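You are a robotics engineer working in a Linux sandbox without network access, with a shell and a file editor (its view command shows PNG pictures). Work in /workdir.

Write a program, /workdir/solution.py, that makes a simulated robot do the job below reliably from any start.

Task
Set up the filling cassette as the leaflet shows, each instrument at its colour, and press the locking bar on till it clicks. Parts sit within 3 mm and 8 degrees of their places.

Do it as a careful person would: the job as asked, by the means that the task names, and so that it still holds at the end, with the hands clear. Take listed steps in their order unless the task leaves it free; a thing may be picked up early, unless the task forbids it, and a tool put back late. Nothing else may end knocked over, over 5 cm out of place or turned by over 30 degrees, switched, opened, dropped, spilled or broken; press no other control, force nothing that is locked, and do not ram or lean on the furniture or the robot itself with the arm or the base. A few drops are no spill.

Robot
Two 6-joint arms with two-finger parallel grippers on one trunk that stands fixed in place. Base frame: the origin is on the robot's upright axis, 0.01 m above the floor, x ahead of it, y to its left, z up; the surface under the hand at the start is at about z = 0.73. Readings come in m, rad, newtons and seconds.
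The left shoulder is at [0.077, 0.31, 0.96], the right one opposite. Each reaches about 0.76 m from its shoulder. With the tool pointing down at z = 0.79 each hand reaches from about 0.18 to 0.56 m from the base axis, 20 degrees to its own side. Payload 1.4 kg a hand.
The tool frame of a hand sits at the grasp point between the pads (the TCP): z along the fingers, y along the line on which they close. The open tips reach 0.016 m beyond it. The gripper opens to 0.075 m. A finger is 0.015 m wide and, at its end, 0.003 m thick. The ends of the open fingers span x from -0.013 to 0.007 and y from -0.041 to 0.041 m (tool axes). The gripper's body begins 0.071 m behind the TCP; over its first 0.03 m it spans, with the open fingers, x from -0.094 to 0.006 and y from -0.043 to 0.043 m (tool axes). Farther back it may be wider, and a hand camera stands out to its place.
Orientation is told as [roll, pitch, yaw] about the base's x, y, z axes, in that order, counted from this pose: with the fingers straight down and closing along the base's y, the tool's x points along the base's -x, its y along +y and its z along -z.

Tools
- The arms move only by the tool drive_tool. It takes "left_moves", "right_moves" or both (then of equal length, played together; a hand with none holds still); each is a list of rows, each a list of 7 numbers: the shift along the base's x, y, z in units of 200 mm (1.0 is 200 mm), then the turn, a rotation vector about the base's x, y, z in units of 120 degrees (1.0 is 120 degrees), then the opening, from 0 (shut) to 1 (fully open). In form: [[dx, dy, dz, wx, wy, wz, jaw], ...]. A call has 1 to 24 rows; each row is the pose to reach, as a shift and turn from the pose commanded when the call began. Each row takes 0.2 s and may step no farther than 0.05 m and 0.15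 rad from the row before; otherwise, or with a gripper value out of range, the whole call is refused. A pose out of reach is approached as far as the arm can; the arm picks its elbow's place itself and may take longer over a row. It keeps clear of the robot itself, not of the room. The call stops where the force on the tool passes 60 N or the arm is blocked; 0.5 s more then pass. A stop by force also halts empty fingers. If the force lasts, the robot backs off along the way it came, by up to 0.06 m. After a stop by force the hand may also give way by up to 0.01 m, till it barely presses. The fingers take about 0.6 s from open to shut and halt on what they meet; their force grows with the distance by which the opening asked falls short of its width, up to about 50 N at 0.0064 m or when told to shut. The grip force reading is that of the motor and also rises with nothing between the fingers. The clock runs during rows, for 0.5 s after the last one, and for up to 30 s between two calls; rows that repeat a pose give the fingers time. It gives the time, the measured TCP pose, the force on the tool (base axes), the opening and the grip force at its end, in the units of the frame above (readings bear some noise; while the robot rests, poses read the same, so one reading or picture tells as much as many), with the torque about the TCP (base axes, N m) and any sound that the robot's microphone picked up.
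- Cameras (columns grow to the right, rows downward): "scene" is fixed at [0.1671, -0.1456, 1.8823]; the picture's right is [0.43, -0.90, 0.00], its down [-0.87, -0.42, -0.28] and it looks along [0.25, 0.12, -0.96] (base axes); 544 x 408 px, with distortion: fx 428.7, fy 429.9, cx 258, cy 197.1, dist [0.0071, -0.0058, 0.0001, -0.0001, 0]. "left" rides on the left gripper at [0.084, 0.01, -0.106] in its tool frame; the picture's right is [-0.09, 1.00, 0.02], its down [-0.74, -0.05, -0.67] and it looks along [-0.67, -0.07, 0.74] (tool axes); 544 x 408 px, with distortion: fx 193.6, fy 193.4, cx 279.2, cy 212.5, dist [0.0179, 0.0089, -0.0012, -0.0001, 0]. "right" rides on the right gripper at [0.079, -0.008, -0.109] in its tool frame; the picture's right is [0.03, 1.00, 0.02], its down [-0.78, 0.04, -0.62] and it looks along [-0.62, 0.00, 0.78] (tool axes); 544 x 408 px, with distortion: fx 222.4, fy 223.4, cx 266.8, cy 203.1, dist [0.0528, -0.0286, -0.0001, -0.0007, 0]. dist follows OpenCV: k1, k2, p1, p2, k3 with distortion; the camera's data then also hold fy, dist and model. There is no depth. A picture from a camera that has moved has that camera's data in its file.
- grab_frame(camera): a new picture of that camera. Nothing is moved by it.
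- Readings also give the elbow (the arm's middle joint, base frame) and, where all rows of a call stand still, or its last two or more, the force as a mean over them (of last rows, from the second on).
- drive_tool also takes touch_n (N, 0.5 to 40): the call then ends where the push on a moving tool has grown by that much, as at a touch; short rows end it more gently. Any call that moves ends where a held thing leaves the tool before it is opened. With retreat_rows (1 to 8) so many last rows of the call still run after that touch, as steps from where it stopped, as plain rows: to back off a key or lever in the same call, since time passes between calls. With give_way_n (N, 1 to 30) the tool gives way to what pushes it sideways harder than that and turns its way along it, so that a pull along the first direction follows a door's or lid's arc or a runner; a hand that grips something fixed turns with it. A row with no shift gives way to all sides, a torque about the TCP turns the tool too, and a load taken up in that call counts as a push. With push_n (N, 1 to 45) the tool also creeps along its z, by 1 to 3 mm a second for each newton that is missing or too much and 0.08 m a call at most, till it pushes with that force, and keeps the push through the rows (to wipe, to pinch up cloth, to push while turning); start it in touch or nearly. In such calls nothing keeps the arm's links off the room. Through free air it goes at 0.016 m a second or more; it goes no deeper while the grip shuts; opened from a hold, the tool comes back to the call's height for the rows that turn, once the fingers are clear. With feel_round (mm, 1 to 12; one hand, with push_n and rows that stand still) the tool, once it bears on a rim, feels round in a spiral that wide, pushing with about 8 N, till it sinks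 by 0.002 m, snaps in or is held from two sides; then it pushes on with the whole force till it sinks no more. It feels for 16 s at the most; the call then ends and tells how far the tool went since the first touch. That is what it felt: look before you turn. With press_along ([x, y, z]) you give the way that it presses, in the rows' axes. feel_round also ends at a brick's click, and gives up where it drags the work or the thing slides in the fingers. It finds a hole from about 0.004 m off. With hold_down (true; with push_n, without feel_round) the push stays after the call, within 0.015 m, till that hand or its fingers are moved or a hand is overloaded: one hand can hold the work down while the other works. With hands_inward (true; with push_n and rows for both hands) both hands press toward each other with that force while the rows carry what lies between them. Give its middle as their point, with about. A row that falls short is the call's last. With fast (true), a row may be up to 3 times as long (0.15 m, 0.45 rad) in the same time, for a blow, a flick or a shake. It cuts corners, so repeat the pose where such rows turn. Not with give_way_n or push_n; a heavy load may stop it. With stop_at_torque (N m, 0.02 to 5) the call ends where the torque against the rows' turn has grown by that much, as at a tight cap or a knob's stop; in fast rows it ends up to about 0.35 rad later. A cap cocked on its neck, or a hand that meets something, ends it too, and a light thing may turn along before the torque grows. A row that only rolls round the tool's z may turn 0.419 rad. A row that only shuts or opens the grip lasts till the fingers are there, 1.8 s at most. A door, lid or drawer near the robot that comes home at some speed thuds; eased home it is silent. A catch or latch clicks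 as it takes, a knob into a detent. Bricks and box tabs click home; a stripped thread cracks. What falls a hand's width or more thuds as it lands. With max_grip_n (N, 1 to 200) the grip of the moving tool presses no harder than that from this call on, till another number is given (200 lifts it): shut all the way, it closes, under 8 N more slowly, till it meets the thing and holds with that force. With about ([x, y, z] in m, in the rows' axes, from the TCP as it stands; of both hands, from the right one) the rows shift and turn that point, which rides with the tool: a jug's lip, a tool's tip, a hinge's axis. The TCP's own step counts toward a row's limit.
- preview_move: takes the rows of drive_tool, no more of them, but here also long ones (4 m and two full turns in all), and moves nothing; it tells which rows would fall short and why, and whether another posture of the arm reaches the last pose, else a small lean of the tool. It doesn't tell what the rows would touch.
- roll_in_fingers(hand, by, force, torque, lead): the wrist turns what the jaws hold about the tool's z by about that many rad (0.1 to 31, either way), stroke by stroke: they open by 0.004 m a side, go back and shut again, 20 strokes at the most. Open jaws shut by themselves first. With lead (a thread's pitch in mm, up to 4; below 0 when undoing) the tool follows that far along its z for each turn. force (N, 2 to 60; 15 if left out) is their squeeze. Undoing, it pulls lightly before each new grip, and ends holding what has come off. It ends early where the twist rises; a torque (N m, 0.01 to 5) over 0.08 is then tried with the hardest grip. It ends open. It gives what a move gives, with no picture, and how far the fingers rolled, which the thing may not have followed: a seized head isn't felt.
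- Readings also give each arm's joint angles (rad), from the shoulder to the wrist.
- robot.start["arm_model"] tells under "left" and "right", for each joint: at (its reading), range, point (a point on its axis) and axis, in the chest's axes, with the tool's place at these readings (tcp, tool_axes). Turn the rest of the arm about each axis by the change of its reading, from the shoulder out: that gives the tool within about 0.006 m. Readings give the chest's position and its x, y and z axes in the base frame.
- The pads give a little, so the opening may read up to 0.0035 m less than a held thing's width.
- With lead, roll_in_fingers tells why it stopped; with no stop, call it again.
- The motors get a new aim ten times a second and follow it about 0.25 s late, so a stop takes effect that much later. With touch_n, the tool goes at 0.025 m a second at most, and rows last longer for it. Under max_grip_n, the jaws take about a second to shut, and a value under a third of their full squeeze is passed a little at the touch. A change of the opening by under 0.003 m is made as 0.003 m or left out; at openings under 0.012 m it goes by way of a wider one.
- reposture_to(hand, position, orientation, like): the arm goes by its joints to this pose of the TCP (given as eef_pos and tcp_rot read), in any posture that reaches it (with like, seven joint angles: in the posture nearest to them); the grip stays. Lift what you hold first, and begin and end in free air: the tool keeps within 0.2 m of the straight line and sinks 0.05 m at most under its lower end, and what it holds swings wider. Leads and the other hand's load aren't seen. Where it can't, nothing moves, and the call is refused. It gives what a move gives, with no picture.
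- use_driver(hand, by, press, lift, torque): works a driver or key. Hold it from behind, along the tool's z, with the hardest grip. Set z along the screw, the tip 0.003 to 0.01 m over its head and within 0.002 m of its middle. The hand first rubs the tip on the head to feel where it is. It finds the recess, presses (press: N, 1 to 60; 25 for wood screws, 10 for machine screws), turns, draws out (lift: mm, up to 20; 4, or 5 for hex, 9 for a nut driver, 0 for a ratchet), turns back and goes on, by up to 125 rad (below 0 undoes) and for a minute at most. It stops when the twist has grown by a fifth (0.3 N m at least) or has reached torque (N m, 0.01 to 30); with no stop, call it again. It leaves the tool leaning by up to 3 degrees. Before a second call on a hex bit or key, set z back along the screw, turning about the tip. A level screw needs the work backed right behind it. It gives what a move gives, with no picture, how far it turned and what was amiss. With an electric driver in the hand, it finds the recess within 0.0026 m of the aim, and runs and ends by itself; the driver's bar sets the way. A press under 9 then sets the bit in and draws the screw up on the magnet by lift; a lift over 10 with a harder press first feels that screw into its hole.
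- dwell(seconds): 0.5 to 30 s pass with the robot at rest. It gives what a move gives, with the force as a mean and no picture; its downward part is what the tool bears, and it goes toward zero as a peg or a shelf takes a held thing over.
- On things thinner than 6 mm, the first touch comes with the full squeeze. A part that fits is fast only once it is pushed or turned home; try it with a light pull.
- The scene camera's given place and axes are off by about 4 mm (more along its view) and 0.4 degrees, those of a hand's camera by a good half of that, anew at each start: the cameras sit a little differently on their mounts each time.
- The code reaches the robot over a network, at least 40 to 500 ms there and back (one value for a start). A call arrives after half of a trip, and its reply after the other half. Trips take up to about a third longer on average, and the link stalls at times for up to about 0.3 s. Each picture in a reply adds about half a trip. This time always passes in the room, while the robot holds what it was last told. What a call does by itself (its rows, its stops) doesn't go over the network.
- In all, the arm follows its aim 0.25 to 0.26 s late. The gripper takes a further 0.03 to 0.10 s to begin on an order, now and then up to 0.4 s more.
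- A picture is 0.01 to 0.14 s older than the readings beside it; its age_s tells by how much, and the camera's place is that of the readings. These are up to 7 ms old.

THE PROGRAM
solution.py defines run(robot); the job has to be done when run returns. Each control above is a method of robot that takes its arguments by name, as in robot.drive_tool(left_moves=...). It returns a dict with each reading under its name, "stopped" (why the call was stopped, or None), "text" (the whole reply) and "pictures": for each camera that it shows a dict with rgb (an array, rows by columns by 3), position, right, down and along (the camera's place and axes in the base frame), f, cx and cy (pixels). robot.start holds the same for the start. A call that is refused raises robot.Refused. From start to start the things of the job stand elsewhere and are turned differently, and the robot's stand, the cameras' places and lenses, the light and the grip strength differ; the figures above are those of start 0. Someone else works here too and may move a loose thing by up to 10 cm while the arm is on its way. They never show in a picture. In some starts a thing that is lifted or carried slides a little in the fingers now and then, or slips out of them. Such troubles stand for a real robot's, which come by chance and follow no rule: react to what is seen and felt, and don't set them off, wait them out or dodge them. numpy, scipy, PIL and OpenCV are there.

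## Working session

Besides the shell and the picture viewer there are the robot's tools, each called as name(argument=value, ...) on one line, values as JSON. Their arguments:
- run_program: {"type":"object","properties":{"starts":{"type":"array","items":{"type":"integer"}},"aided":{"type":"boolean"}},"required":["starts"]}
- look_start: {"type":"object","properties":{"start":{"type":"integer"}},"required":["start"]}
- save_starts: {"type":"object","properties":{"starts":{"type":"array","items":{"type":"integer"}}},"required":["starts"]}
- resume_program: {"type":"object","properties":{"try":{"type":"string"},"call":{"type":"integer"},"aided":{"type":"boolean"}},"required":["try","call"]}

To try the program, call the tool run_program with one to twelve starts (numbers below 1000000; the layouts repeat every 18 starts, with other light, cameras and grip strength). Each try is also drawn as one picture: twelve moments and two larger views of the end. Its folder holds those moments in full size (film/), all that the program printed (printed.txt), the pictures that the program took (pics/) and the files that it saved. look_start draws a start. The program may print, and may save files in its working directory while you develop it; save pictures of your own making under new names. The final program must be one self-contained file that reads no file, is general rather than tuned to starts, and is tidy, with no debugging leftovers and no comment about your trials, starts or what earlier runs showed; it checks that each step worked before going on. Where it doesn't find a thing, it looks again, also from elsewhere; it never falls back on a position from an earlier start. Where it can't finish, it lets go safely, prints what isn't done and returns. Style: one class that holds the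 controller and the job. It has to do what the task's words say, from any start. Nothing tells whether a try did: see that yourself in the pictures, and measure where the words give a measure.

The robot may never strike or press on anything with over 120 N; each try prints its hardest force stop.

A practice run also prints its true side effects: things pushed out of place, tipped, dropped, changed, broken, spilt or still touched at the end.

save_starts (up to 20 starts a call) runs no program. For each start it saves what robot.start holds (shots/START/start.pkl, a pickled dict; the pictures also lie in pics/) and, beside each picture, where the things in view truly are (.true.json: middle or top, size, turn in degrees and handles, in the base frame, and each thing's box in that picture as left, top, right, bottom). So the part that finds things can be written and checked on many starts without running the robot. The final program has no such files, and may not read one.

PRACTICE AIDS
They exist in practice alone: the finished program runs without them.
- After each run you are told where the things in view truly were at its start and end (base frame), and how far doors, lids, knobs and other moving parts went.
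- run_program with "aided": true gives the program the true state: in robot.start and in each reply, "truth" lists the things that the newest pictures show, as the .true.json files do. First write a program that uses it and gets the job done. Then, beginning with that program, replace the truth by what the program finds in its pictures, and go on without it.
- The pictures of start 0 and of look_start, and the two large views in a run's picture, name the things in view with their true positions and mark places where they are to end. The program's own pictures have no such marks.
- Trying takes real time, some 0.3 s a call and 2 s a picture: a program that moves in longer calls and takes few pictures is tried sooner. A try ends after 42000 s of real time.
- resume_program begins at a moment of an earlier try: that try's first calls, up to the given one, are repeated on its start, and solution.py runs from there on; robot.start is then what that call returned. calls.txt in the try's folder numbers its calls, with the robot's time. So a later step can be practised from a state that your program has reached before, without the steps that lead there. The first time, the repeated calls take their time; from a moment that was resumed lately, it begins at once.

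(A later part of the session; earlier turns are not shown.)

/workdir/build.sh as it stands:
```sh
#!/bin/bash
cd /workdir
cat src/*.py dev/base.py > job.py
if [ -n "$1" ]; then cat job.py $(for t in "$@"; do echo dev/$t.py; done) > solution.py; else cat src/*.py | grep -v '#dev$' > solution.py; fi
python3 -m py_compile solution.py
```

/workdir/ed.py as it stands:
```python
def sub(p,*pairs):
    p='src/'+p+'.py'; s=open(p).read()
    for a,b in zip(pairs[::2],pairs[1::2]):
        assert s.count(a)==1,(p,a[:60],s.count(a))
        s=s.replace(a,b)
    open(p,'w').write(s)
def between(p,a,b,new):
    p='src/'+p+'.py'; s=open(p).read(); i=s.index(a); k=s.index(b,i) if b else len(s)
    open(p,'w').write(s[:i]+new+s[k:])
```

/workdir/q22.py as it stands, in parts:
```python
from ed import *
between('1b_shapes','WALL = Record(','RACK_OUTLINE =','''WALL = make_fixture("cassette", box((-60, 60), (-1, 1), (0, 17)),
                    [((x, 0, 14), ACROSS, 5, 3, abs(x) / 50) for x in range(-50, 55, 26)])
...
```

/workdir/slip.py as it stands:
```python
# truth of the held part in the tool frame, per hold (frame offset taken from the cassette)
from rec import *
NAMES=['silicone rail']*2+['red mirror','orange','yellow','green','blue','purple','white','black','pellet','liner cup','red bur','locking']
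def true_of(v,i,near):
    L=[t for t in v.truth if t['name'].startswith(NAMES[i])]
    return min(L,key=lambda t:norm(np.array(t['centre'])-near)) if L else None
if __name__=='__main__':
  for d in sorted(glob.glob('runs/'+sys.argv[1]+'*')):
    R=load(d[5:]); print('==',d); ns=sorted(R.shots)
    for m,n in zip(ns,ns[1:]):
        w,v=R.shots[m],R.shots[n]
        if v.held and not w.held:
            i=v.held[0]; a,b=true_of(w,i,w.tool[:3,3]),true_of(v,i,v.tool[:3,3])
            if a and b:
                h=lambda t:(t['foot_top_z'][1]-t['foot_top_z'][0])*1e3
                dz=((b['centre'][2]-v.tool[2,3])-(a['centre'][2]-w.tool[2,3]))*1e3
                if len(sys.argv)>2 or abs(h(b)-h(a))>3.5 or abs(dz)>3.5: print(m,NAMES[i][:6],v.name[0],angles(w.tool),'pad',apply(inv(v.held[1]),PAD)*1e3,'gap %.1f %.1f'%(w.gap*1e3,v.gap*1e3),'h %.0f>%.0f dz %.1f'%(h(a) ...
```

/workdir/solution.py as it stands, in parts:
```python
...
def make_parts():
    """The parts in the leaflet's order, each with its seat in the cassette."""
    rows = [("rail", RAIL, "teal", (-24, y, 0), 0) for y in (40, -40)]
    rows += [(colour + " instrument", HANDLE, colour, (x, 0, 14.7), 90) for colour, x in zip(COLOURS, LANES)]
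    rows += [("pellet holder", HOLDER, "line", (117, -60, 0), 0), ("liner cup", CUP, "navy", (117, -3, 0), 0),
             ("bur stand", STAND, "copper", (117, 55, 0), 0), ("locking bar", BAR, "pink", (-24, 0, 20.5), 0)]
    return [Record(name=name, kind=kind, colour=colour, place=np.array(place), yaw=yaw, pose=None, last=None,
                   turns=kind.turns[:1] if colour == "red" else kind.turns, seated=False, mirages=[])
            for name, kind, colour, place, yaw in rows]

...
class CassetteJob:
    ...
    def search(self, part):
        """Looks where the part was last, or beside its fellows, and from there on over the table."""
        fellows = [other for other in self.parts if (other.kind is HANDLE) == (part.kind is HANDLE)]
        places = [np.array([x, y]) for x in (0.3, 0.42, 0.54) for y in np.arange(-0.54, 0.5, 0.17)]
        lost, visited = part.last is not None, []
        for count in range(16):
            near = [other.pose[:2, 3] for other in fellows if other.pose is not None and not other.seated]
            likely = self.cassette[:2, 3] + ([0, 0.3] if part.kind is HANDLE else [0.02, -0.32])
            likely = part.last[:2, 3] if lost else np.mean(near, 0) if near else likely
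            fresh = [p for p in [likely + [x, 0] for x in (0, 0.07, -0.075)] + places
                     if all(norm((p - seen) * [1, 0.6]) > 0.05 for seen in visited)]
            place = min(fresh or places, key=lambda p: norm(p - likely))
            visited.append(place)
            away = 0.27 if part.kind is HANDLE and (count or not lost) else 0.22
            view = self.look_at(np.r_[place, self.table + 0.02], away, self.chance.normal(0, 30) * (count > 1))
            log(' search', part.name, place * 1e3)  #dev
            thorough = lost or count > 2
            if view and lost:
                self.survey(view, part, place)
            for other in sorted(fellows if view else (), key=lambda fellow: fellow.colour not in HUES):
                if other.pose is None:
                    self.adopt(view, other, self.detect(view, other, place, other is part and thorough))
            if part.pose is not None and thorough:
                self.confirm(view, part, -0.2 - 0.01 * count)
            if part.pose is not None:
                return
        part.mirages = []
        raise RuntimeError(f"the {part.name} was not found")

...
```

```bash
cd /workdir && python3 - <<'E'
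from ed import *
sub('3b_job','''        lost, visited = part.last is not None, []
''','''        lost, visited = part.last is not None, []
        part.lost_at = part.last if part.lost_at is None or not part.mirages else part.lost_at
''','''            likely = part.last[:2, 3] if lost else np.mean(near, 0) if near else likely
''','''            likely = (part.lost_at if count else part.last)[:2, 3] if lost else np.mean(near, 0) if near else likely
''','''        part.mirages = []
        raise''','''        part.last, part.mirages = part.lost_at, []
        raise''')
sub('1b_shapes','''seated=False, mirages=[])''','''seated=False, lost_at=None, mirages=[])''')
E
./build.sh full drop && tail -3 solution.py
```

```text
    except RuntimeError as e: part.given_up = 1; log('GIVEUP', self.robot.n, part.name, e); self.look('scene'); raise
CassetteJob.carry, CassetteJob.install = carry, install
SEED = 500; ALWAYS = False
```

run_program(starts=[49,51,53,54,55], aided=true)

```text
start 49: the program ran to its end; ended at 1198 s after 621 calls; force stops 0; side effects: none; picture: runs/034_start49/film.png
truly, at the start (base frame, m): filling cassette middle [0.456, -0.171, 0.75], turned -96.0 degrees; silicone rail middle [0.369, -0.463, 0.748], turned 81.0 degrees; silicone rail middle [0.42, -0.495, 0.748], turned 93.0 degrees; red mirror middle [0.459, 0.107, 0.753], turned -89.0 degrees; orange explorer middle [0.457, 0.195, 0.753], turned -89.0 degrees; yellow pocket probe middle [0.461, 0.049, 0.753], turned -89.0 degrees; green excavator middle [0.456, 0.253, 0.753], turned -89.0 degrees; blue plugger middle [0.458, 0.166, 0.753], turned -89.0 degrees; purple burnisher middle [0.46, 0.078, 0.753], turned -89.0 degrees; white liner applicator middle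 [0.456, 0.224, 0.753], turned -89.0 degrees; black composite paddle middle [0.459, 0.136, 0.753], turned -89.0 degrees; red bur stand middle [0.503, -0.401, 0.757], turned 92.0 degrees; liner cup middle [0.533, -0.474, 0.752], turned -78.0 degrees; pellet holder middle [0.51, -0.536, 0.756], turned -170.0 degrees; locking bar middle [0.469, -0.476, 0.748], turned 97.0 degrees; grey drying tray middle [0.458, 0.151, 0.745], turned -89.0 degrees
truly, at the end (base frame, m): filling cassette middle [0.456, -0.171, 0.75], turned -96.0 degrees; silicone rail middle [0.419, -0.142, 0.748], turned 84.0 degrees; silicone rail middle [0.5, -0.151, 0.748], turned 84.0 degrees; red mirror middle [0.469, -0.055, 0.753], turned -96.0 degrees; orange explorer middle [0.467, -0.081, 0.753], turned -96.0 degrees; yellow pocket probe middle [0.464, -0.107, 0.753], turned -96.0 degrees; green excavator middle [0.461, -0.134, 0.753], turned -96.0 degrees; blue plugger middle [0.458, -0.159, 0.753], turned -96.0 degrees; purple burnisher middle [0.454, -0.185, 0.753], turned -96.0 degrees; white liner applicator middle [0.45, -0.212, 0.753], turned 84.0 degrees; black composite paddle middle [0.447, -0.237, 0.753], turned -96.0 degrees; red bur stand middle [0.499, -0.295, 0.757], turned -96.0 degrees; liner cup middle [0.44, -0.288, 0.752], turned -42.0 degrees; pellet holder middle [0.383, -0.282, 0.756], turned -96.0 degrees; locking bar middle [0.459, -0.147, 0.769], turned 84.0 degrees; cream fittings tray middle [0.442, -0.482, 0.738], turned -89.0 degrees
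The cassette is set up, and the locking bar has clicked.
real 1381 s, 621 calls, 196 pictures, not seated: []

start 51: the program ran to its end; ended at 1341 s after 776 calls; force stops 0; side effects: none; picture: runs/034_start51/film.png
truly, at the start (base frame, m): filling cassette middle [0.448, -0.131, 0.76], turned -98.0 degrees; silicone rail middle [0.361, -0.411, 0.759], turned 86.0 degrees; silicone rail middle [0.396, -0.449, 0.759], turned 90.0 degrees; red mirror middle [0.481, 0.109, 0.763], turned -96.0 degrees; orange explorer middle [0.491, 0.194, 0.763], turned -96.0 degrees; yellow pocket probe middle [0.475, 0.052, 0.763], turned -96.0 degrees; green excavator middle [0.497, 0.251, 0.763], turned -96.0 degrees; blue plugger middle [0.488, 0.166, 0.763], turned -96.0 degrees; purple burnisher middle [0.478, 0.081, 0.763], turned -96.0 degrees; white liner applicator middle [0.494, 0.222, 0.763], turned -96.0 degrees; black composite paddle middle [0.484, 0.137, 0.763], turned -96.0 degrees; red bur stand middle [0.517, -0.388, 0.768], turned -65.0 degrees; liner cup middle [0.516, -0.45, 0.763], turned -172.0 degrees; pellet holder middle [0.499, -0.487, 0.766], turned -65.0 degrees; locking bar middle [0.449, -0.424, 0.759], turned 79.0 degrees; cream fittings tray middle [0.431, -0.438, 0.748], turned -100.0 degrees
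truly, at the end (base frame, m): filling cassette middle [0.448, -0.131, 0.76], turned -98.0 degrees; silicone rail middle [0.491, -0.113, 0.758], turned 82.0 degrees; silicone rail middle [0.413, -0.102, 0.758], turned 82.0 degrees; red mirror middle [0.464, -0.019, 0.763], turned -98.0 degrees; orange explorer middle [0.46, -0.043, 0.763], turned 82.0 degrees; yellow pocket probe middle [0.457, -0.069, 0.763], turned -98.0 degrees; green excavator middle [0.454, -0.094, 0.763], turned -98.0 degrees; blue plugger middle [0.45, -0.12, 0.763], turned -98.0 degrees; purple burnisher middle [0.447, -0.145, 0.763], turned -98.0 degrees; white liner applicator middle [0.443, -0.17, 0.763], turned 82.0 degrees; black composite paddle middle [0.439, -0.196, 0.763], turned -98.0 degrees; red bur stand middle [0.485, -0.253, 0.767], turned 81.0 degrees; liner cup middle [0.429, -0.245, 0.762], turned -153.0 degrees; pellet holder middle [0.373, -0.237, 0.766], turned 97.0 degrees; locking bar middle [0.452, -0.108, 0.779], turned 82.0 degrees; cream fittings tray middle [0.431, -0.438, 0.748], turned -100.0 degrees
The cassette is set up, and the locking bar has clicked.
real 1585 s, 776 calls, 244 pictures, not seated: []

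start 53: the program ran to its end; ended at 1526 s after 856 calls; force stops 0; side effects: none; picture: runs/034_start53/film.png
truly, at the start (base frame, m): filling cassette middle [0.468, -0.118, 0.768], turned -85.0 degrees; silicone rail middle [0.429, -0.41, 0.767], turned 102.0 degrees; silicone rail middle [0.478, -0.425, 0.767], turned 93.0 degrees; red mirror middle [0.449, 0.17, 0.772], turned -95.0 degrees; orange explorer middle [0.457, 0.258, 0.772], turned -95.0 degrees; yellow pocket probe middle [0.445, 0.109, 0.772], turned -95.0 degrees; green excavator middle [0.463, 0.319, 0.772], turned -95.0 degrees; blue plugger middle [0.455, 0.229, 0.772], turned -95.0 degrees; purple burnisher middle [0.46, 0.288, 0.772], turned 85.0 degrees; white liner applicator middle [0.447, 0.14, 0.772], turned 85.0 degrees; black composite paddle middle [0.452, 0.199, 0.772], turned -95.0 degrees; red bur stand middle [0.559, -0.34, 0.776], turned 87.0 degrees; liner cup middle [0.574, -0.389, 0.771], turned -20.0 degrees; pellet holder middle [0.56, -0.497, 0.774], turned -76.0 degrees; locking bar middle [0.509, -0.414, 0.767], turned 96.0 degrees; grey drying tray middle [0.454, 0.214, 0.763], turned -95.0 degrees
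truly, at the end (base frame, m): filling cassette middle [0.468, -0.118, 0.768], turned -85.0 degrees; silicone rail middle [0.425, -0.096, 0.766], turned 95.0 degrees; silicone rail middle [0.508, -0.089, 0.766], turned -85.0 degrees; red mirror middle [0.461, 0.001, 0.771], turned -85.0 degrees; orange explorer middle [0.461, -0.026, 0.771], turned -85.0 degrees; yellow pocket probe middle [0.463, -0.053, 0.771], turned -86.0 degrees; green excavator middle [0.465, -0.08, 0.771], turned -85.0 degrees; blue plugger middle [0.466, -0.106, 0.771], turned 95.0 degrees; purple burnisher middle [0.468, -0.133, 0.771], turned -85.0 degrees; white liner applicator middle [0.472, -0.16, 0.771], turned -85.0 degrees; black composite paddle middle [0.474, -0.186, 0.771], turned 95.0 degrees; red bur stand middle [0.535, -0.234, 0.776], turned 94.0 degrees; liner cup middle [0.475, -0.239, 0.771], turned 64.0 degrees; pellet holder middle [0.417, -0.243, 0.774], turned 8.0 degrees; locking bar middle [0.466, -0.093, 0.788], turned 95.0 degrees; cream fittings tray middle [0.494, -0.415, 0.756], turned -84.0 degrees
The cassette is set up, and the locking bar has clicked.
real 1663 s, 856 calls, 261 pictures, not seated: []

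start 54: the program ran to its end; ended at 1614 s after 847 calls; force stops 0; side effects: none; picture: runs/034_start54/film.png
truly, at the start (base frame, m): filling cassette middle [0.468, -0.162, 0.749], turned 98.0 degrees; silicone rail middle [0.468, -0.479, 0.747], turned 89.0 degrees; silicone rail middle [0.501, -0.474, 0.747], turned 93.0 degrees; red mirror middle [0.487, 0.116, 0.752], turned -84.0 degrees; orange explorer middle [0.478, 0.206, 0.752], turned -84.0 degrees; yellow pocket probe middle [0.494, 0.056, 0.752], turned -84.0 degrees; green excavator middle [0.471, 0.266, 0.752], turned -84.0 degrees; blue plugger middle [0.481, 0.176, 0.752], turned -84.0 degrees; purple burnisher middle [0.49, 0.086, 0.752], turned -84.0 degrees; white liner applicator middle [0.475, 0.235, 0.752], turned -84.0 degrees; black composite paddle middle [0.484, 0.145, 0.752], turned -84.0 degrees; red bur stand middle [0.608, -0.372, 0.756], turned 10.0 degrees; liner cup middle [0.587, -0.458, 0.751], turned -168.0 degrees; pellet holder middle [0.626, -0.559, 0.754], turned -9.0 degrees; locking bar middle [0.546, -0.482, 0.747], turned 99.0 degrees; cream fittings tray middle [0.531, -0.473, 0.736], turned -87.0 degrees
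truly, at the end (base frame, m): filling cassette middle [0.475, -0.172, 0.749], turned 100.0 degrees; silicone rail middle [0.52, -0.19, 0.747], turned 100.0 degrees; silicone rail middle [0.438, -0.204, 0.747], turned 100.0 degrees; red mirror middle [0.495, -0.29, 0.752], turned 100.0 degrees; orange explorer middle [0.491, -0.264, 0.752], turned -80.0 degrees; yellow pocket probe middle [0.485, -0.237, 0.752], turned -80.0 degrees; green excavator middle [0.479, -0.211, 0.752], turned -81.0 degrees; blue plugger middle [0.475, -0.184, 0.752], turned -80.0 degrees; purple burnisher middle [0.471, -0.157, 0.752], turned -81.0 degrees; white liner applicator middle [0.467, -0.131, 0.752], turned -81.0 degrees; black composite paddle middle [0.463, -0.104, 0.752], turned 100.0 degrees; red bur stand middle [0.397, -0.063, 0.756], turned 100.0 degrees; liner cup middle [0.456, -0.052, 0.751], turned -29.0 degrees; pellet holder middle [0.515, -0.042, 0.755], turned -127.0 degrees; locking bar middle [0.479, -0.197, 0.768], turned 100.0 degrees; cream fittings tray middle [0.531, -0.473, 0.736], turned -87.0 degrees
The cassette is set up, and the locking bar has clicked.
real 1860 s, 847 calls, 268 pictures, not seated: []

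start 55: the program ran to its end; ended at 1127 s after 620 calls; force stops 0; side effects: none; picture: runs/034_start55/film.png
truly, at the start (base frame, m): filling cassette middle [0.45, 0.002, 0.751], turned -86.0 degrees; silicone rail middle [0.385, -0.34, 0.749], turned 97.0 degrees; silicone rail middle [0.416, -0.331, 0.749], turned -79.0 degrees; red mirror middle [0.427, 0.271, 0.754], turned -79.0 degrees; orange explorer middle [0.41, 0.362, 0.754], turned -79.0 degrees; yellow pocket probe middle [0.439, 0.211, 0.754], turned -79.0 degrees; green excavator middle [0.399, 0.421, 0.754], turned -79.0 degrees; blue plugger middle [0.416, 0.332, 0.754], turned -79.0 degrees; purple burnisher middle [0.433, 0.241, 0.754], turned -79.0 degrees; white liner applicator middle [0.405, 0.391, 0.754], turned -79.0 degrees; black composite paddle middle [0.422, 0.301, 0.754], turned -79.0 degrees; red bur stand middle [0.515, -0.25, 0.758], turned 154.0 degrees; liner cup middle [0.506, -0.304, 0.753], turned 144.0 degrees; pellet holder middle [0.529, -0.395, 0.756], turned 120.0 degrees; locking bar middle [0.471, -0.321, 0.749], turned 95.0 degrees; grey drying tray middle [0.419, 0.316, 0.746], turned -79.0 degrees
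truly, at the end (base frame, m): filling cassette middle [0.451, 0.002, 0.751], turned -86.0 degrees; silicone rail middle [0.407, 0.025, 0.749], turned 94.0 degrees; silicone rail middle [0.491, 0.031, 0.749], turned -86.0 degrees; red mirror middle [0.441, 0.124, 0.754], turned -86.0 degrees; orange explorer middle [0.444, 0.097, 0.754], turned -86.0 degrees; yellow pocket probe middle [0.445, 0.068, 0.754], turned -86.0 degrees; green excavator middle [0.448, 0.041, 0.754], turned 94.0 degrees; blue plugger middle [0.449, 0.015, 0.754], turned -86.0 degrees; purple burnisher middle [0.452, -0.013, 0.754], turned -86.0 degrees; white liner applicator middle [0.453, -0.041, 0.754], turned -86.0 degrees; black composite paddle middle [0.456, -0.068, 0.754], turned 94.0 degrees; red bur stand middle [0.517, -0.117, 0.758], turned -86.0 degrees; liner cup middle [0.456, -0.121, 0.753], turned 58.0 degrees; pellet holder middle [0.396, -0.125, 0.757], turned -72.0 degrees; locking bar middle [0.449, 0.027, 0.771], turned 94.0 degrees; grey drying tray middle [0.419, 0.315, 0.746], turned -79.0 degrees
The cassette is set up, and the locking bar has clicked.
real 1316 s, 620 calls, 196 pictures, not seated: []
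```

```bash
cd /workdir && OMP_NUM_THREADS=1 python3 drops.py 034 2>&1 | tail -60; ./build.sh && grep -n "log(\|log_fit\|#dev\|truth\|open(\|pickle" solution.py; awk 'length>120{print FILENAME": "FNR": "length}' solution.py; wc solution.py
```

```text
== 034_start49
  ok: rai rai whi bla pel t70! lin bur t91 loc!
== 034_start51
  ok: rai t93 rai ora whi! pel t107 lin t108 bur loc
== 034_start53
  ok: rai t88 red! gre blu pur whi bla pel lin bur t90! loc!!
== 034_start54
  ok: rai rai t91 yel whi! bla pel t47!! lin bur!! loc
== 034_start55
  ok: rai red yel gre pur bla pel lin t90 bur t95 loc
380:    return np.log(sample(view.rgb.mean(-1), project(view, points)) + 25)
405:        light = np.log(view.rgb.mean(-1) + 15)
506:    floor = np.log(sample(view.rgb.mean(-1), pixels) + 10)
619:        gx, gy = gradients(np.log(view.rgb + 25), 0.6)
767:    layers = sample(np.stack([likeness(view, part.colour) * view.free, np.log(view.rgb.mean(-1) + 25)], -1),
785:    slopes = np.stack(gradients(np.log(view.rgb.mean(-1) + 25), 0.8), -1) * view.free[..., None] / 0.03
905:    red, sight = np.log(view.rgb[..., 0] + 25), view.camera[:3, 3] - apply(T, UP * 24.5 * unit)
  1957  13439 104337 solution.py
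```

```bash
cd /workdir && cat src/1a_geo.py && sed -n 1,150p src/1b_shapes.py
```

```text
"""Sets up the dental filling cassette: rails, instruments, small fittings, locking bar.

The slotted floor of the cassette serves as a measuring target for the hand cameras. It first
calibrates both arms, and then guides every held part into its seat. Lengths are in metres;
tables of shapes are in millimetres at nominal size, and the common scale is measured.
"""
from contextlib import suppress
from types import SimpleNamespace as Record

import cv2
import numpy as np
from numpy.linalg import inv, norm
from scipy.optimize import least_squares
from scipy.spatial import ConvexHull
from scipy.spatial.transform import Rotation

MM = 0.001
UP = np.array([0.0, 0.0, 1.0])
HANDS = ("right", "left")
SIDE = {"left": 1.0, "right": -1.0}


# ---------------------------------------------------------------- poses

def rot(vector):
    return cv2.Rodrigues(np.array(vector, float))[0]


def rotvec(R):
    return Rotation.from_matrix(R).as_rotvec()


def pose(position=(0, 0, 0), R=np.eye(3)):
    T = np.eye(4)
    T[:3, :3], T[:3, 3] = R, position
    return T


def twist(v):
    return pose(v[:3], rot(v[3:]))


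def untwist(T):
    return np.r_[T[:3, 3], rotvec(T[:3, :3])]


def turn(axis, degrees):
    return pose(R=rot(np.eye(3)["xyz".index(axis)] * np.radians(degrees)))


def raised(T, height):
    return pose(UP * height) @ T


def apply(T, points):
    return np.asarray(points) @ T[:3, :3].T + T[:3, 3]


def difference(A, B):
    """Shift and turn, in base axes, that lead from pose B to pose A."""
    return np.r_[A[:3, 3] - B[:3, 3], rotvec(A[:3, :3] @ B[:3, :3].T)]


def nudged(T, v):
    return pose(T[:3, 3] + v[:3], rot(v[3:]) @ T[:3, :3])


def distance(A, B, lever):
    """How far apart two poses are; a turn counts by how far it moves a point at the lever's length."""
    return norm(difference(A, B) * [1, 1, 1, lever, lever, lever])


def wrap(angle):
    return (angle + np.pi) % (2 * np.pi) - np.pi


DOWN = turn("y", 180)

# ---------------------------------------------------------------- arms

UPPER_ARM, FOREARM, FOREARM_BEND = 0.264, np.hypot(0.06, 0.245), np.arctan2(0.06, 0.245)
LINKS = np.array([[0, 0, 0], [0.02, 0, 0], [0, 0, UPPER_ARM], [-0.06, 0, 0.245], [0, 0, 0.074], [0, 0, 0]])
AXES = np.eye(3)[[2, 1, 1, 1, 0, 2]]
WRIST_TO_TCP = np.array([0.044, 0, 0.1663])
JAW = 0.075
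FINGER_TIP = np.array([5.5, 39.5, 16.3]) * MM
PAD = np.array([-0.8, 0, 9.3]) * MM


def shoulder(hand):
    return np.array([0.06, 0.3 * SIDE[hand], 0.96])


def chain(hand, q):
    """The tool's pose, and a point on and the direction of each joint's axis."""
    R, p, points, axes = np.eye(3), shoulder(hand), [], []
    for link, axis, angle in zip(LINKS, AXES, q):
        p = p + R @ link
        R = R @ rot(axis * angle)
        points.append(p)
        axes.append(R @ axis)
    return pose(p + R @ WRIST_TO_TCP, R), np.array(points), np.array(axes)


def joints(hand, T):
    """Joint angles for tool poses (..., 4, 4), and the least margin to a limit in rad."""
    R = T[..., :3, :3]
    wrist = T[..., :3, 3] - R @ WRIST_TO_TCP - shoulder(hand)
    q1 = np.arctan2(wrist[..., 1], wrist[..., 0])
    c, s = np.cos(q1)[..., None], np.sin(q1)[..., None]
    ahead, across = c * R[..., 0, :] + s * R[..., 1, :], c * R[..., 1, :] - s * R[..., 0, :]
    q5, q6 = -np.arcsin(np.clip(across[..., 2], -1, 1)), np.arctan2(across[..., 0], across[..., 1])
    pitch = np.arctan2(ahead[..., 2], R[..., 2, 2]) % (2 * np.pi)
    out = np.hypot(wrist[..., 0], wrist[..., 1]) - LINKS[1, 0] - LINKS[4, 2] * np.sin(pitch)
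    rise = wrist[..., 2] - LINKS[4, 2] * np.cos(pitch)
    cosine = (out ** 2 + rise ** 2 - UPPER_ARM ** 2 - FOREARM ** 2) / (2 * UPPER_ARM * FOREARM)
    bend = np.arccos(np.clip(cosine, -1, 1))
    q2 = np.arctan2(out, rise) - np.arctan2(FOREARM * np.sin(bend), UPPER_ARM + FOREARM * np.cos(bend))
    q3 = bend + FOREARM_BEND
    q4 = pitch - q2 - q3
    margin = np.min([1.5 * bend - 0.51 - 5 * np.maximum(cosine - 1, 0), 3.05 - q3, 1.53 - abs(q4), 1.5 - abs(q5),
                     2.05 - abs(q6)], axis=0)
    return np.stack([q1, q2, q3, q4, q5, q6], -1), margin


def gravity_torque(hand, q):
    tool, points, axes = chain(hand, q)
    centres = np.array([points[1], (points[1] + points[2]) / 2, (points[2] + points[3]) / 2, points[4],
                        points[4] + 0.03 * tool[:3, 2], apply(tool, [-0.035, 0, -0.1])])
    weights = -9.8 * np.outer([0, 1.4, 1.0, 0.45, 0.4, 0.7], UP)
    return np.array([np.cross(centres[j:] - points[j], weights[j:]).sum(0) @ axes[j] for j in range(6)])


def path(hand, A, B, step):
    """Poses from A to B: the wrist goes straight, and the tool turns the way its joints allow."""
    qa, qb = joints(hand, A)[0], joints(hand, B)[0]
    swing = (qb[0] - qb[5]) - (qa[0] - qa[5])
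    quaternion = Rotation.from_matrix(B[:3, :3] @ A[:3, :3].T).as_quat()
    swing += wrap(2 * np.arctan2(quaternion[2], quaternion[3]) - swing)
    lean = rotvec(rot(-UP * swing) @ B[:3, :3] @ A[:3, :3].T)
    start, end = apply(A, -WRIST_TO_TCP), apply(B, -WRIST_TO_TCP)
    angle = np.hypot(swing, norm(lean))
    count = int(max((norm(end - start) + 0.12 * abs(swing) + 0.18 * norm(lean)) / step, angle / 0.13)) + 1
    poses = []
    for t in np.arange(1, count + 1) / count:
        T = pose(start + t * (end - start), rot(UP * swing * t) @ rot(lean * t) @ A[:3, :3]) @ pose(WRIST_TO_TCP)
        T[2, 3] = A[2, 3] + t * (B[2, 3] - A[2, 3])
        poses.append(T)
    return poses


def gripper_hulls(gap):
    """Convex pieces of the fingers and of the gripper's body, in the tool frame."""
    sections = [(16.3, -8, 3.3), (0, -21, 5.5), (-13, -31, 7), (-45, -55, 22), (-56, -92, 25), (-70, -92, 25)]
    rings = [[(x, y, z) for x in (back, 6.5) for y in (0, thick)] for z, back, thick in sections]
    pieces = [np.array(a + b) * MM + [0, gap / 2, 0] for a, b in zip(rings, rings[1:])]
    return pieces + [p * [1, -1, 1] for p in pieces] + [box((-94, 7), (-50, 50), (-130, -56)) * MM]


def gripper_points(gap):
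    """Points on the fingers, the gripper's body and the camera, in the tool frame."""
    hulls = gripper_hulls(gap) + [box((0, 95), (-24, 24), (-135, -100)) * MM]
    lines = [np.linspace(a, b, int(norm(a - b) / (0.006 - 0.2 * hull[:, 2].max())) + 2)
             for hull in hulls for i, a in enumerate(hull) for j, b in enumerate(hull[:i]) if i ^ j in (1, 2, 4)]
    return np.unique(np.vstack(lines).round(5), axis=0)


# ---------------------------------------------------------------- shapes

def box(xs, ys, zs):
    return np.array([(x, y, z) for x in xs for y in ys for z in zs], float)


def circle(radius, z, x=0.0, y=0.0, count=32):
    a = np.arange(count) * 2 * np.pi / count
    return np.c_[x + radius * np.cos(a), y + radius * np.sin(a), np.full(count, float(z))]


def lathed(*profile):
    return np.vstack([circle(radius, z) for radius, z in profile])


def loop(points):
    """Edges of a figure on a level face; the body's colour lies to their left."""
    return [(a, b, UP, UP) for a, b in zip(points, np.roll(points, -1, 0))]


def hoop(points):
    """Edges of a line round a cylinder's wall."""
    pairs = [(a, b, a + b - 2 * points.mean(0)) for a, b in zip(points, np.roll(points, -1, 0))]
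    return [(a, b, out / norm(out), out / norm(out)) for a, b, out in pairs]


def rim(radius, z, side, x=0.0):
    return loop(circle(radius, z, x, count=int(2.5 * radius) + 8)[::side])


def rounded(x, y, z, length, width, radius):
    """The outline of a level rectangle with round corners, from its middle and its half sides."""
    count = int(radius / 2) + 2
    arc = np.c_[np.cos(np.linspace(0, np.pi / 2, count)), np.sin(np.linspace(0, np.pi / 2, count))]
    arc = (arc - 1) * (radius - 0.01) + [length, width]
    points = np.vstack([arc, arc[::-1] * [-1, 1], -arc, arc[::-1] * [1, -1]]) + [x, y]
    return np.c_[points, np.full(len(points), z)][norm(points - np.roll(points, 1, 0), axis=1) > 0.1]


def make_shape(pieces, marks=()):
    """A body of convex pieces: their planes, and points along its edges with the two faces' normals."""
    planes, samples = [], []
    edges = [(*mark, -1) for mark in marks]
    for index, piece in enumerate(pieces):
        hull = ConvexHull(piece)
        planes.append(np.unique(hull.equations.round(5), axis=0))
        for face, normal in enumerate(hull.equations[:, :3]):
            for corner, other in enumerate(hull.neighbors[face]):
                a, b = piece[np.delete(hull.simplices[face], corner)]
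                if np.cross(b - a, normal) @ hull.equations[other, :3] < 0:
                    a, b = b, a
                if other > face and normal @ hull.equations[other, :3] < 0.9999:
                    edges.append((a, b, normal, hull.equations[other, :3], index))
    for a, b, left, right, index in edges:
        count = int(norm(b - a) / 3) + 1
        for t in (np.arange(count) + 0.5) / count:
            point = a + t * (b - a)
            if index < 0 or all((p @ np.r_[point, 1]).max() > 0.01 for i, p in enumerate(planes) if i != index):
                samples.append((point, (b - a) / count, left, right))
    points, steps, left, right = np.moveaxis(samples, 1, 0)
    corners = np.vstack(pieces or [points])
    return Record(pieces=pieces, planes=planes, points=points, steps=steps, left=left, right=right,
                  corners=corners[ConvexHull(corners).vertices])


def rail_shape():
    teeth = []
    for x in range(-104, 105, 26):
        ends = np.clip([x - 7.4, x + 7.4], -104, 104)
        teeth.append(np.vstack([box(ends, (-6, 6), (8.9, 15.8)), box(ends + [1.7, -1.7], (-6, 6), (19.4,))]))
    return make_shape([box((-104, 104), (-6, 6), (0, 8.9))] + teeth)


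def handle_shape():
    """An instrument's handle along x, with its eight grey rings."""
    marks = [edge for x in (-32, -28, -24, -20, 20, 24, 28, 32) for side in (-1, 1)
             for edge in hoop(circle(5.1, x + 0.6 * side, count=12)[::side, [2, 0, 1]])]
    return make_shape([lathed((2.9, -54), (5.03, -48.7), (5.03, 48.7), (2.9, 54))[:, [2, 0, 1]]], marks)


def make_kind(shape, grips, ends, entry, aim, leeway=2.5, looms=0.0, turns=(0, 180), faces=(), extra=()):
    """What parts of one form have in common.

    grips: middle, direction of the jaws, width, how far the tips reach below the middle, and cost.
    ends: the points that have to meet the seat. entry: the height at which they meet its guides.
    aim: how closely they are steered there. leeway: how far off its place the seated part may be.
    looms: how much nearer than it is the held part looks, since its outline blurs outward.
    turns: the angles about z that leave the part as it is. faces: the other ways in which it may lie.
    """
    return Record(shape=shape, grips=grips, ends=np.array(ends), entry=entry, aim=aim, leeway=leeway, looms=looms,
                  turns=[turn("z", angle) for angle in turns], rests=[np.eye(4)] + [turn(*face) for face in faces],
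                  solids=list(extra) + shape.pieces, long=shape.corners.max() > 50)


def round_kind(shape, height, width):
    grips = [((0, 0, z), (np.cos(a), np.sin(a), 0), width, reach, cost) for a in np.radians(np.arange(0, 180, 15))
             for z, reach, cost in ((height, 8, 0), (height, 3, 0.6), (height / 2, 3, 4))]
    grips.append(((0, 0, shape.corners.max() / 2), UP, shape.corners.max(), 4, 1))
    return make_kind(shape, grips, ends=[(0, 0, 0), (0, 0, 10)], entry=7, aim=1.0, looms=2.0,
                     turns=range(0, 360, 15), faces=[("x", 90), ("x", 180)])


def make_fixture(name, body, grips):
    """A thing that is not carried, but may be gripped and drawn aside."""
    return Record(name=name, kind=Record(shape=make_shape([body]), solids=[body], grips=grips))


ALONG, ACROSS = np.eye(3)[:2]
RAIL = make_kind(
    rail_shape(), ends=[(-80, 0, 0), (80, 0, 0)], entry=7, aim=1.2, faces=[("x", 90), ("x", 180)],
    grips=[((0, 0, 14), ALONG, 15, 4.5, 0), ((0, 0, 19), ALONG, 15, 4.5, 2)]
    + [((x, 0, 11), ACROSS, 12, 7, 0.3 + abs(x) / 20) for x in (-26, 0, 26)]
    + [((x, 0, 9.7), UP, 19.4, 3, 0.5 + abs(x) / 20) for x in (-26, 0, 26)])
BAR = make_kind(
    make_shape([box((-117, 117), (-8, 8), (0, 8.7)), box((-19.6, 19.6), (-5.8, 5.8), (9.8, 19))],
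               rim(4, 8.7, -1, -109) + rim(4, 8.7, -1, 109)),
    ends=[(-109, 0, 0), (109, 0, 0)], entry=9.5, aim=0.9, faces=[("x", 90)],
    grips=[((0, 0, 14), ALONG, 40, 4.5, 0), ((0, 0, 19), ALONG, 40, 6, 2), ((0, 0, 14), ACROSS, 12, 4.5, 0.6)])
HANDLE = make_kind(
    handle_shape(), ends=[(-40, 0, 0), (40, 0, 0)], entry=8, aim=1.5, leeway=1.5, looms=1.0,
    extra=[box((-84, 84), (-6, 6), (-1, 1))],
    grips=[((x, 0, 0), (0, np.cos(a), np.sin(a)), 10, reach,
            abs(x) / 20 + 4 * abs(a) + (8 - reach) * (10 + abs(x)) / 40)
           for x in (-20, -13, 0, 13, 20) for a in np.arange(-2, 3) * np.pi / 16 for reach in (8, 4.3)])
CUP = round_kind(make_shape([lathed((13.2, 0), (14.3, 2), (14.9, 27.6))], rim(12, 27.6, -1)), 18, 30)
HOLDER = round_kind(make_shape([lathed((10.5, 0), (12, 2), (12, 33.9))], rim(6.9, 34.4, -1) + rim(8.95, 34, 1)), 21, 24)
PLAIN_WALL = make_shape([], [edge for z in range(9, 29, 3) for edge in hoop(circle(12, z, count=24))])
STAND = make_kind(
    make_shape([np.vstack([box((-11.4, 11.4), (-21.2, 21.2), (0.4,)), box((-11.7, 11.7), (-21.5, 21.5), (24.5,))])]),
    ends=[(0, -22, 0), (0, 22, 0)], entry=7, aim=1.0, looms=0.7, faces=[("y", 90), ("x", 90)],
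    extra=[box((-6.2, 6.2), (-16, 16), (24, 38))],
    grips=[((0, 0, 17), axis, width, reach, cost + (8 - reach) / 8)
           for axis, width, cost in ((ALONG, 24, 0.2), (ACROSS, 44, 0)) for reach in (8, 3)]
    + [((x, 0, 12.4), UP, 24.5, reach, 5 - reach) for x in (-9.5, 9.5) for reach in (2.5, 1.5)])
WALL = make_fixture("cassette", box((-60, 60), (-1, 1), (0, 17)),
                    [((x, 0, 14), ACROSS, 5, 3, abs(x) / 50) for x in range(-50, 55, 26)])
RIB = make_fixture("drying tray", box((-46, 46), (-5, 5), (-16, 5)),
                   [((x, y, -1), (np.cos(a), 0, np.sin(a)), 20, 5, abs(a) + abs(y) / 20)
                    for x in (-40, 40) for y in (-6, 0, 6) for a in (-0.3, -0.15, 0, 0.15, 0.3)])

RACK_OUTLINE = np.array([102, 26])
RACK_RIBS = [box((34 * side, 46 * side), (-45, 45), (0, 5)) for side in (-1, 1)]
COLOURS = ("red", "orange", "yellow", "green", "blue", "purple", "white", "black")
HUES = {"red": (1, 12, 0.45), "orange": (26, 11, 0.45), "yellow": (51, 11, 0.45), "green": (131, 20, 0.36),
        "blue": (216, 16, 0.48), "purple": (267, 18, 0.35), "teal": (174, 18, 0.45), "pink": (335, 16, 0.27),
        "copper": (7, 12, 0.55), "navy": (218, 18, 0.33)}
LANES = -115.0 + 26 * np.arange(8)
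PATCHES = np.array([[(x, y, 0) for y in (-79, 79)] for x in LANES[:6]])
```

```bash
cd /workdir && cp solution.py solution_v8.py && rm -rf src_v8 && cp -r src src_v8 && cat ends.py && head -2 e23.txt && md5sum solution.py
```

```text
# offsets of the true end positions from the seats; rows: cassette, 2 rails, red..black, stand, cup, holder, bar (x y z yaw)
import sys, numpy as np
from scipy.optimize import least_squares
N=['rail','rail','red','or','ye','gr','bl','pu','wh','bk','stand','cup','hold','bar']
S=np.array([(-24,40),(-24,-40)]+[(-115+26*k,0) for k in range(8)]+[(117,55),(117,-3),(117,-60),(-24,0)],float)
for line in open(sys.argv[1]):
    name,rest=line.split(':'); A=np.array([[float(x) for x in r.split()] for r in rest.split(';')]); c=A[0]; P=A[1:]
    def local(v):
        a=np.radians(c[3]+v[0]); R=np.array([[np.cos(a),np.sin(a)],[-np.sin(a),np.cos(a)]])
        L=(P[:,:2]-c[:2])@R.T; s=S.copy(); s[:2,1]=40*np.sign(L[:2,1]); return L-s*v[1]
    def f(v):
        E=local(v); E[2:10,1]=0; return E.ravel()
    v=least_squares(f,[0,1],bounds=([-.5,.8],[.5,1.2])).x; E=local(v); d=np.linalg.norm(E,axis=1)
    yaw=(P[:,3]-c[3]+90)%180-90; yaw[2]=(P[2,3]-c[3]+180)%360-180; yaw[11:13]=0
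    print(name,'scale %.3f worst %.1f (%s) yaw %.0f'%(v[1],d.max(),N[d.argmax()],abs(yaw).max()),'dz',(P[:,2]-c[2]).astype(int),'along',E[2:10,1].round(1))
60: 527 -26 761 -83;483 -6 759 97;566 4 759 96;514 94 764 -83;517 67 764 -84;521 40 764 -83;522 13 764 -84;526 -14 764 -83;529 -41 764 97;532 -68 764 97;536 -95 764 -83;598 -141 768 96;538 -147 763 7;479 -154 767 155;525 -1 780 96
61: 358 3 761 -87;396 29 760 93;318 24 760 93;350 115 764 -87;353 90 764 -87;356 65 764 -87;356 39 764 -87;357 13 764 -87;358 -11 764 -87;360 -37 764 -87;361 -62 764 -87;417 -109 768 -87;361 -111 764 70;305 -115 767 37;357 26 780 -87
53f07aa4fa26b5740fcd7083558584ce  solution.py
```

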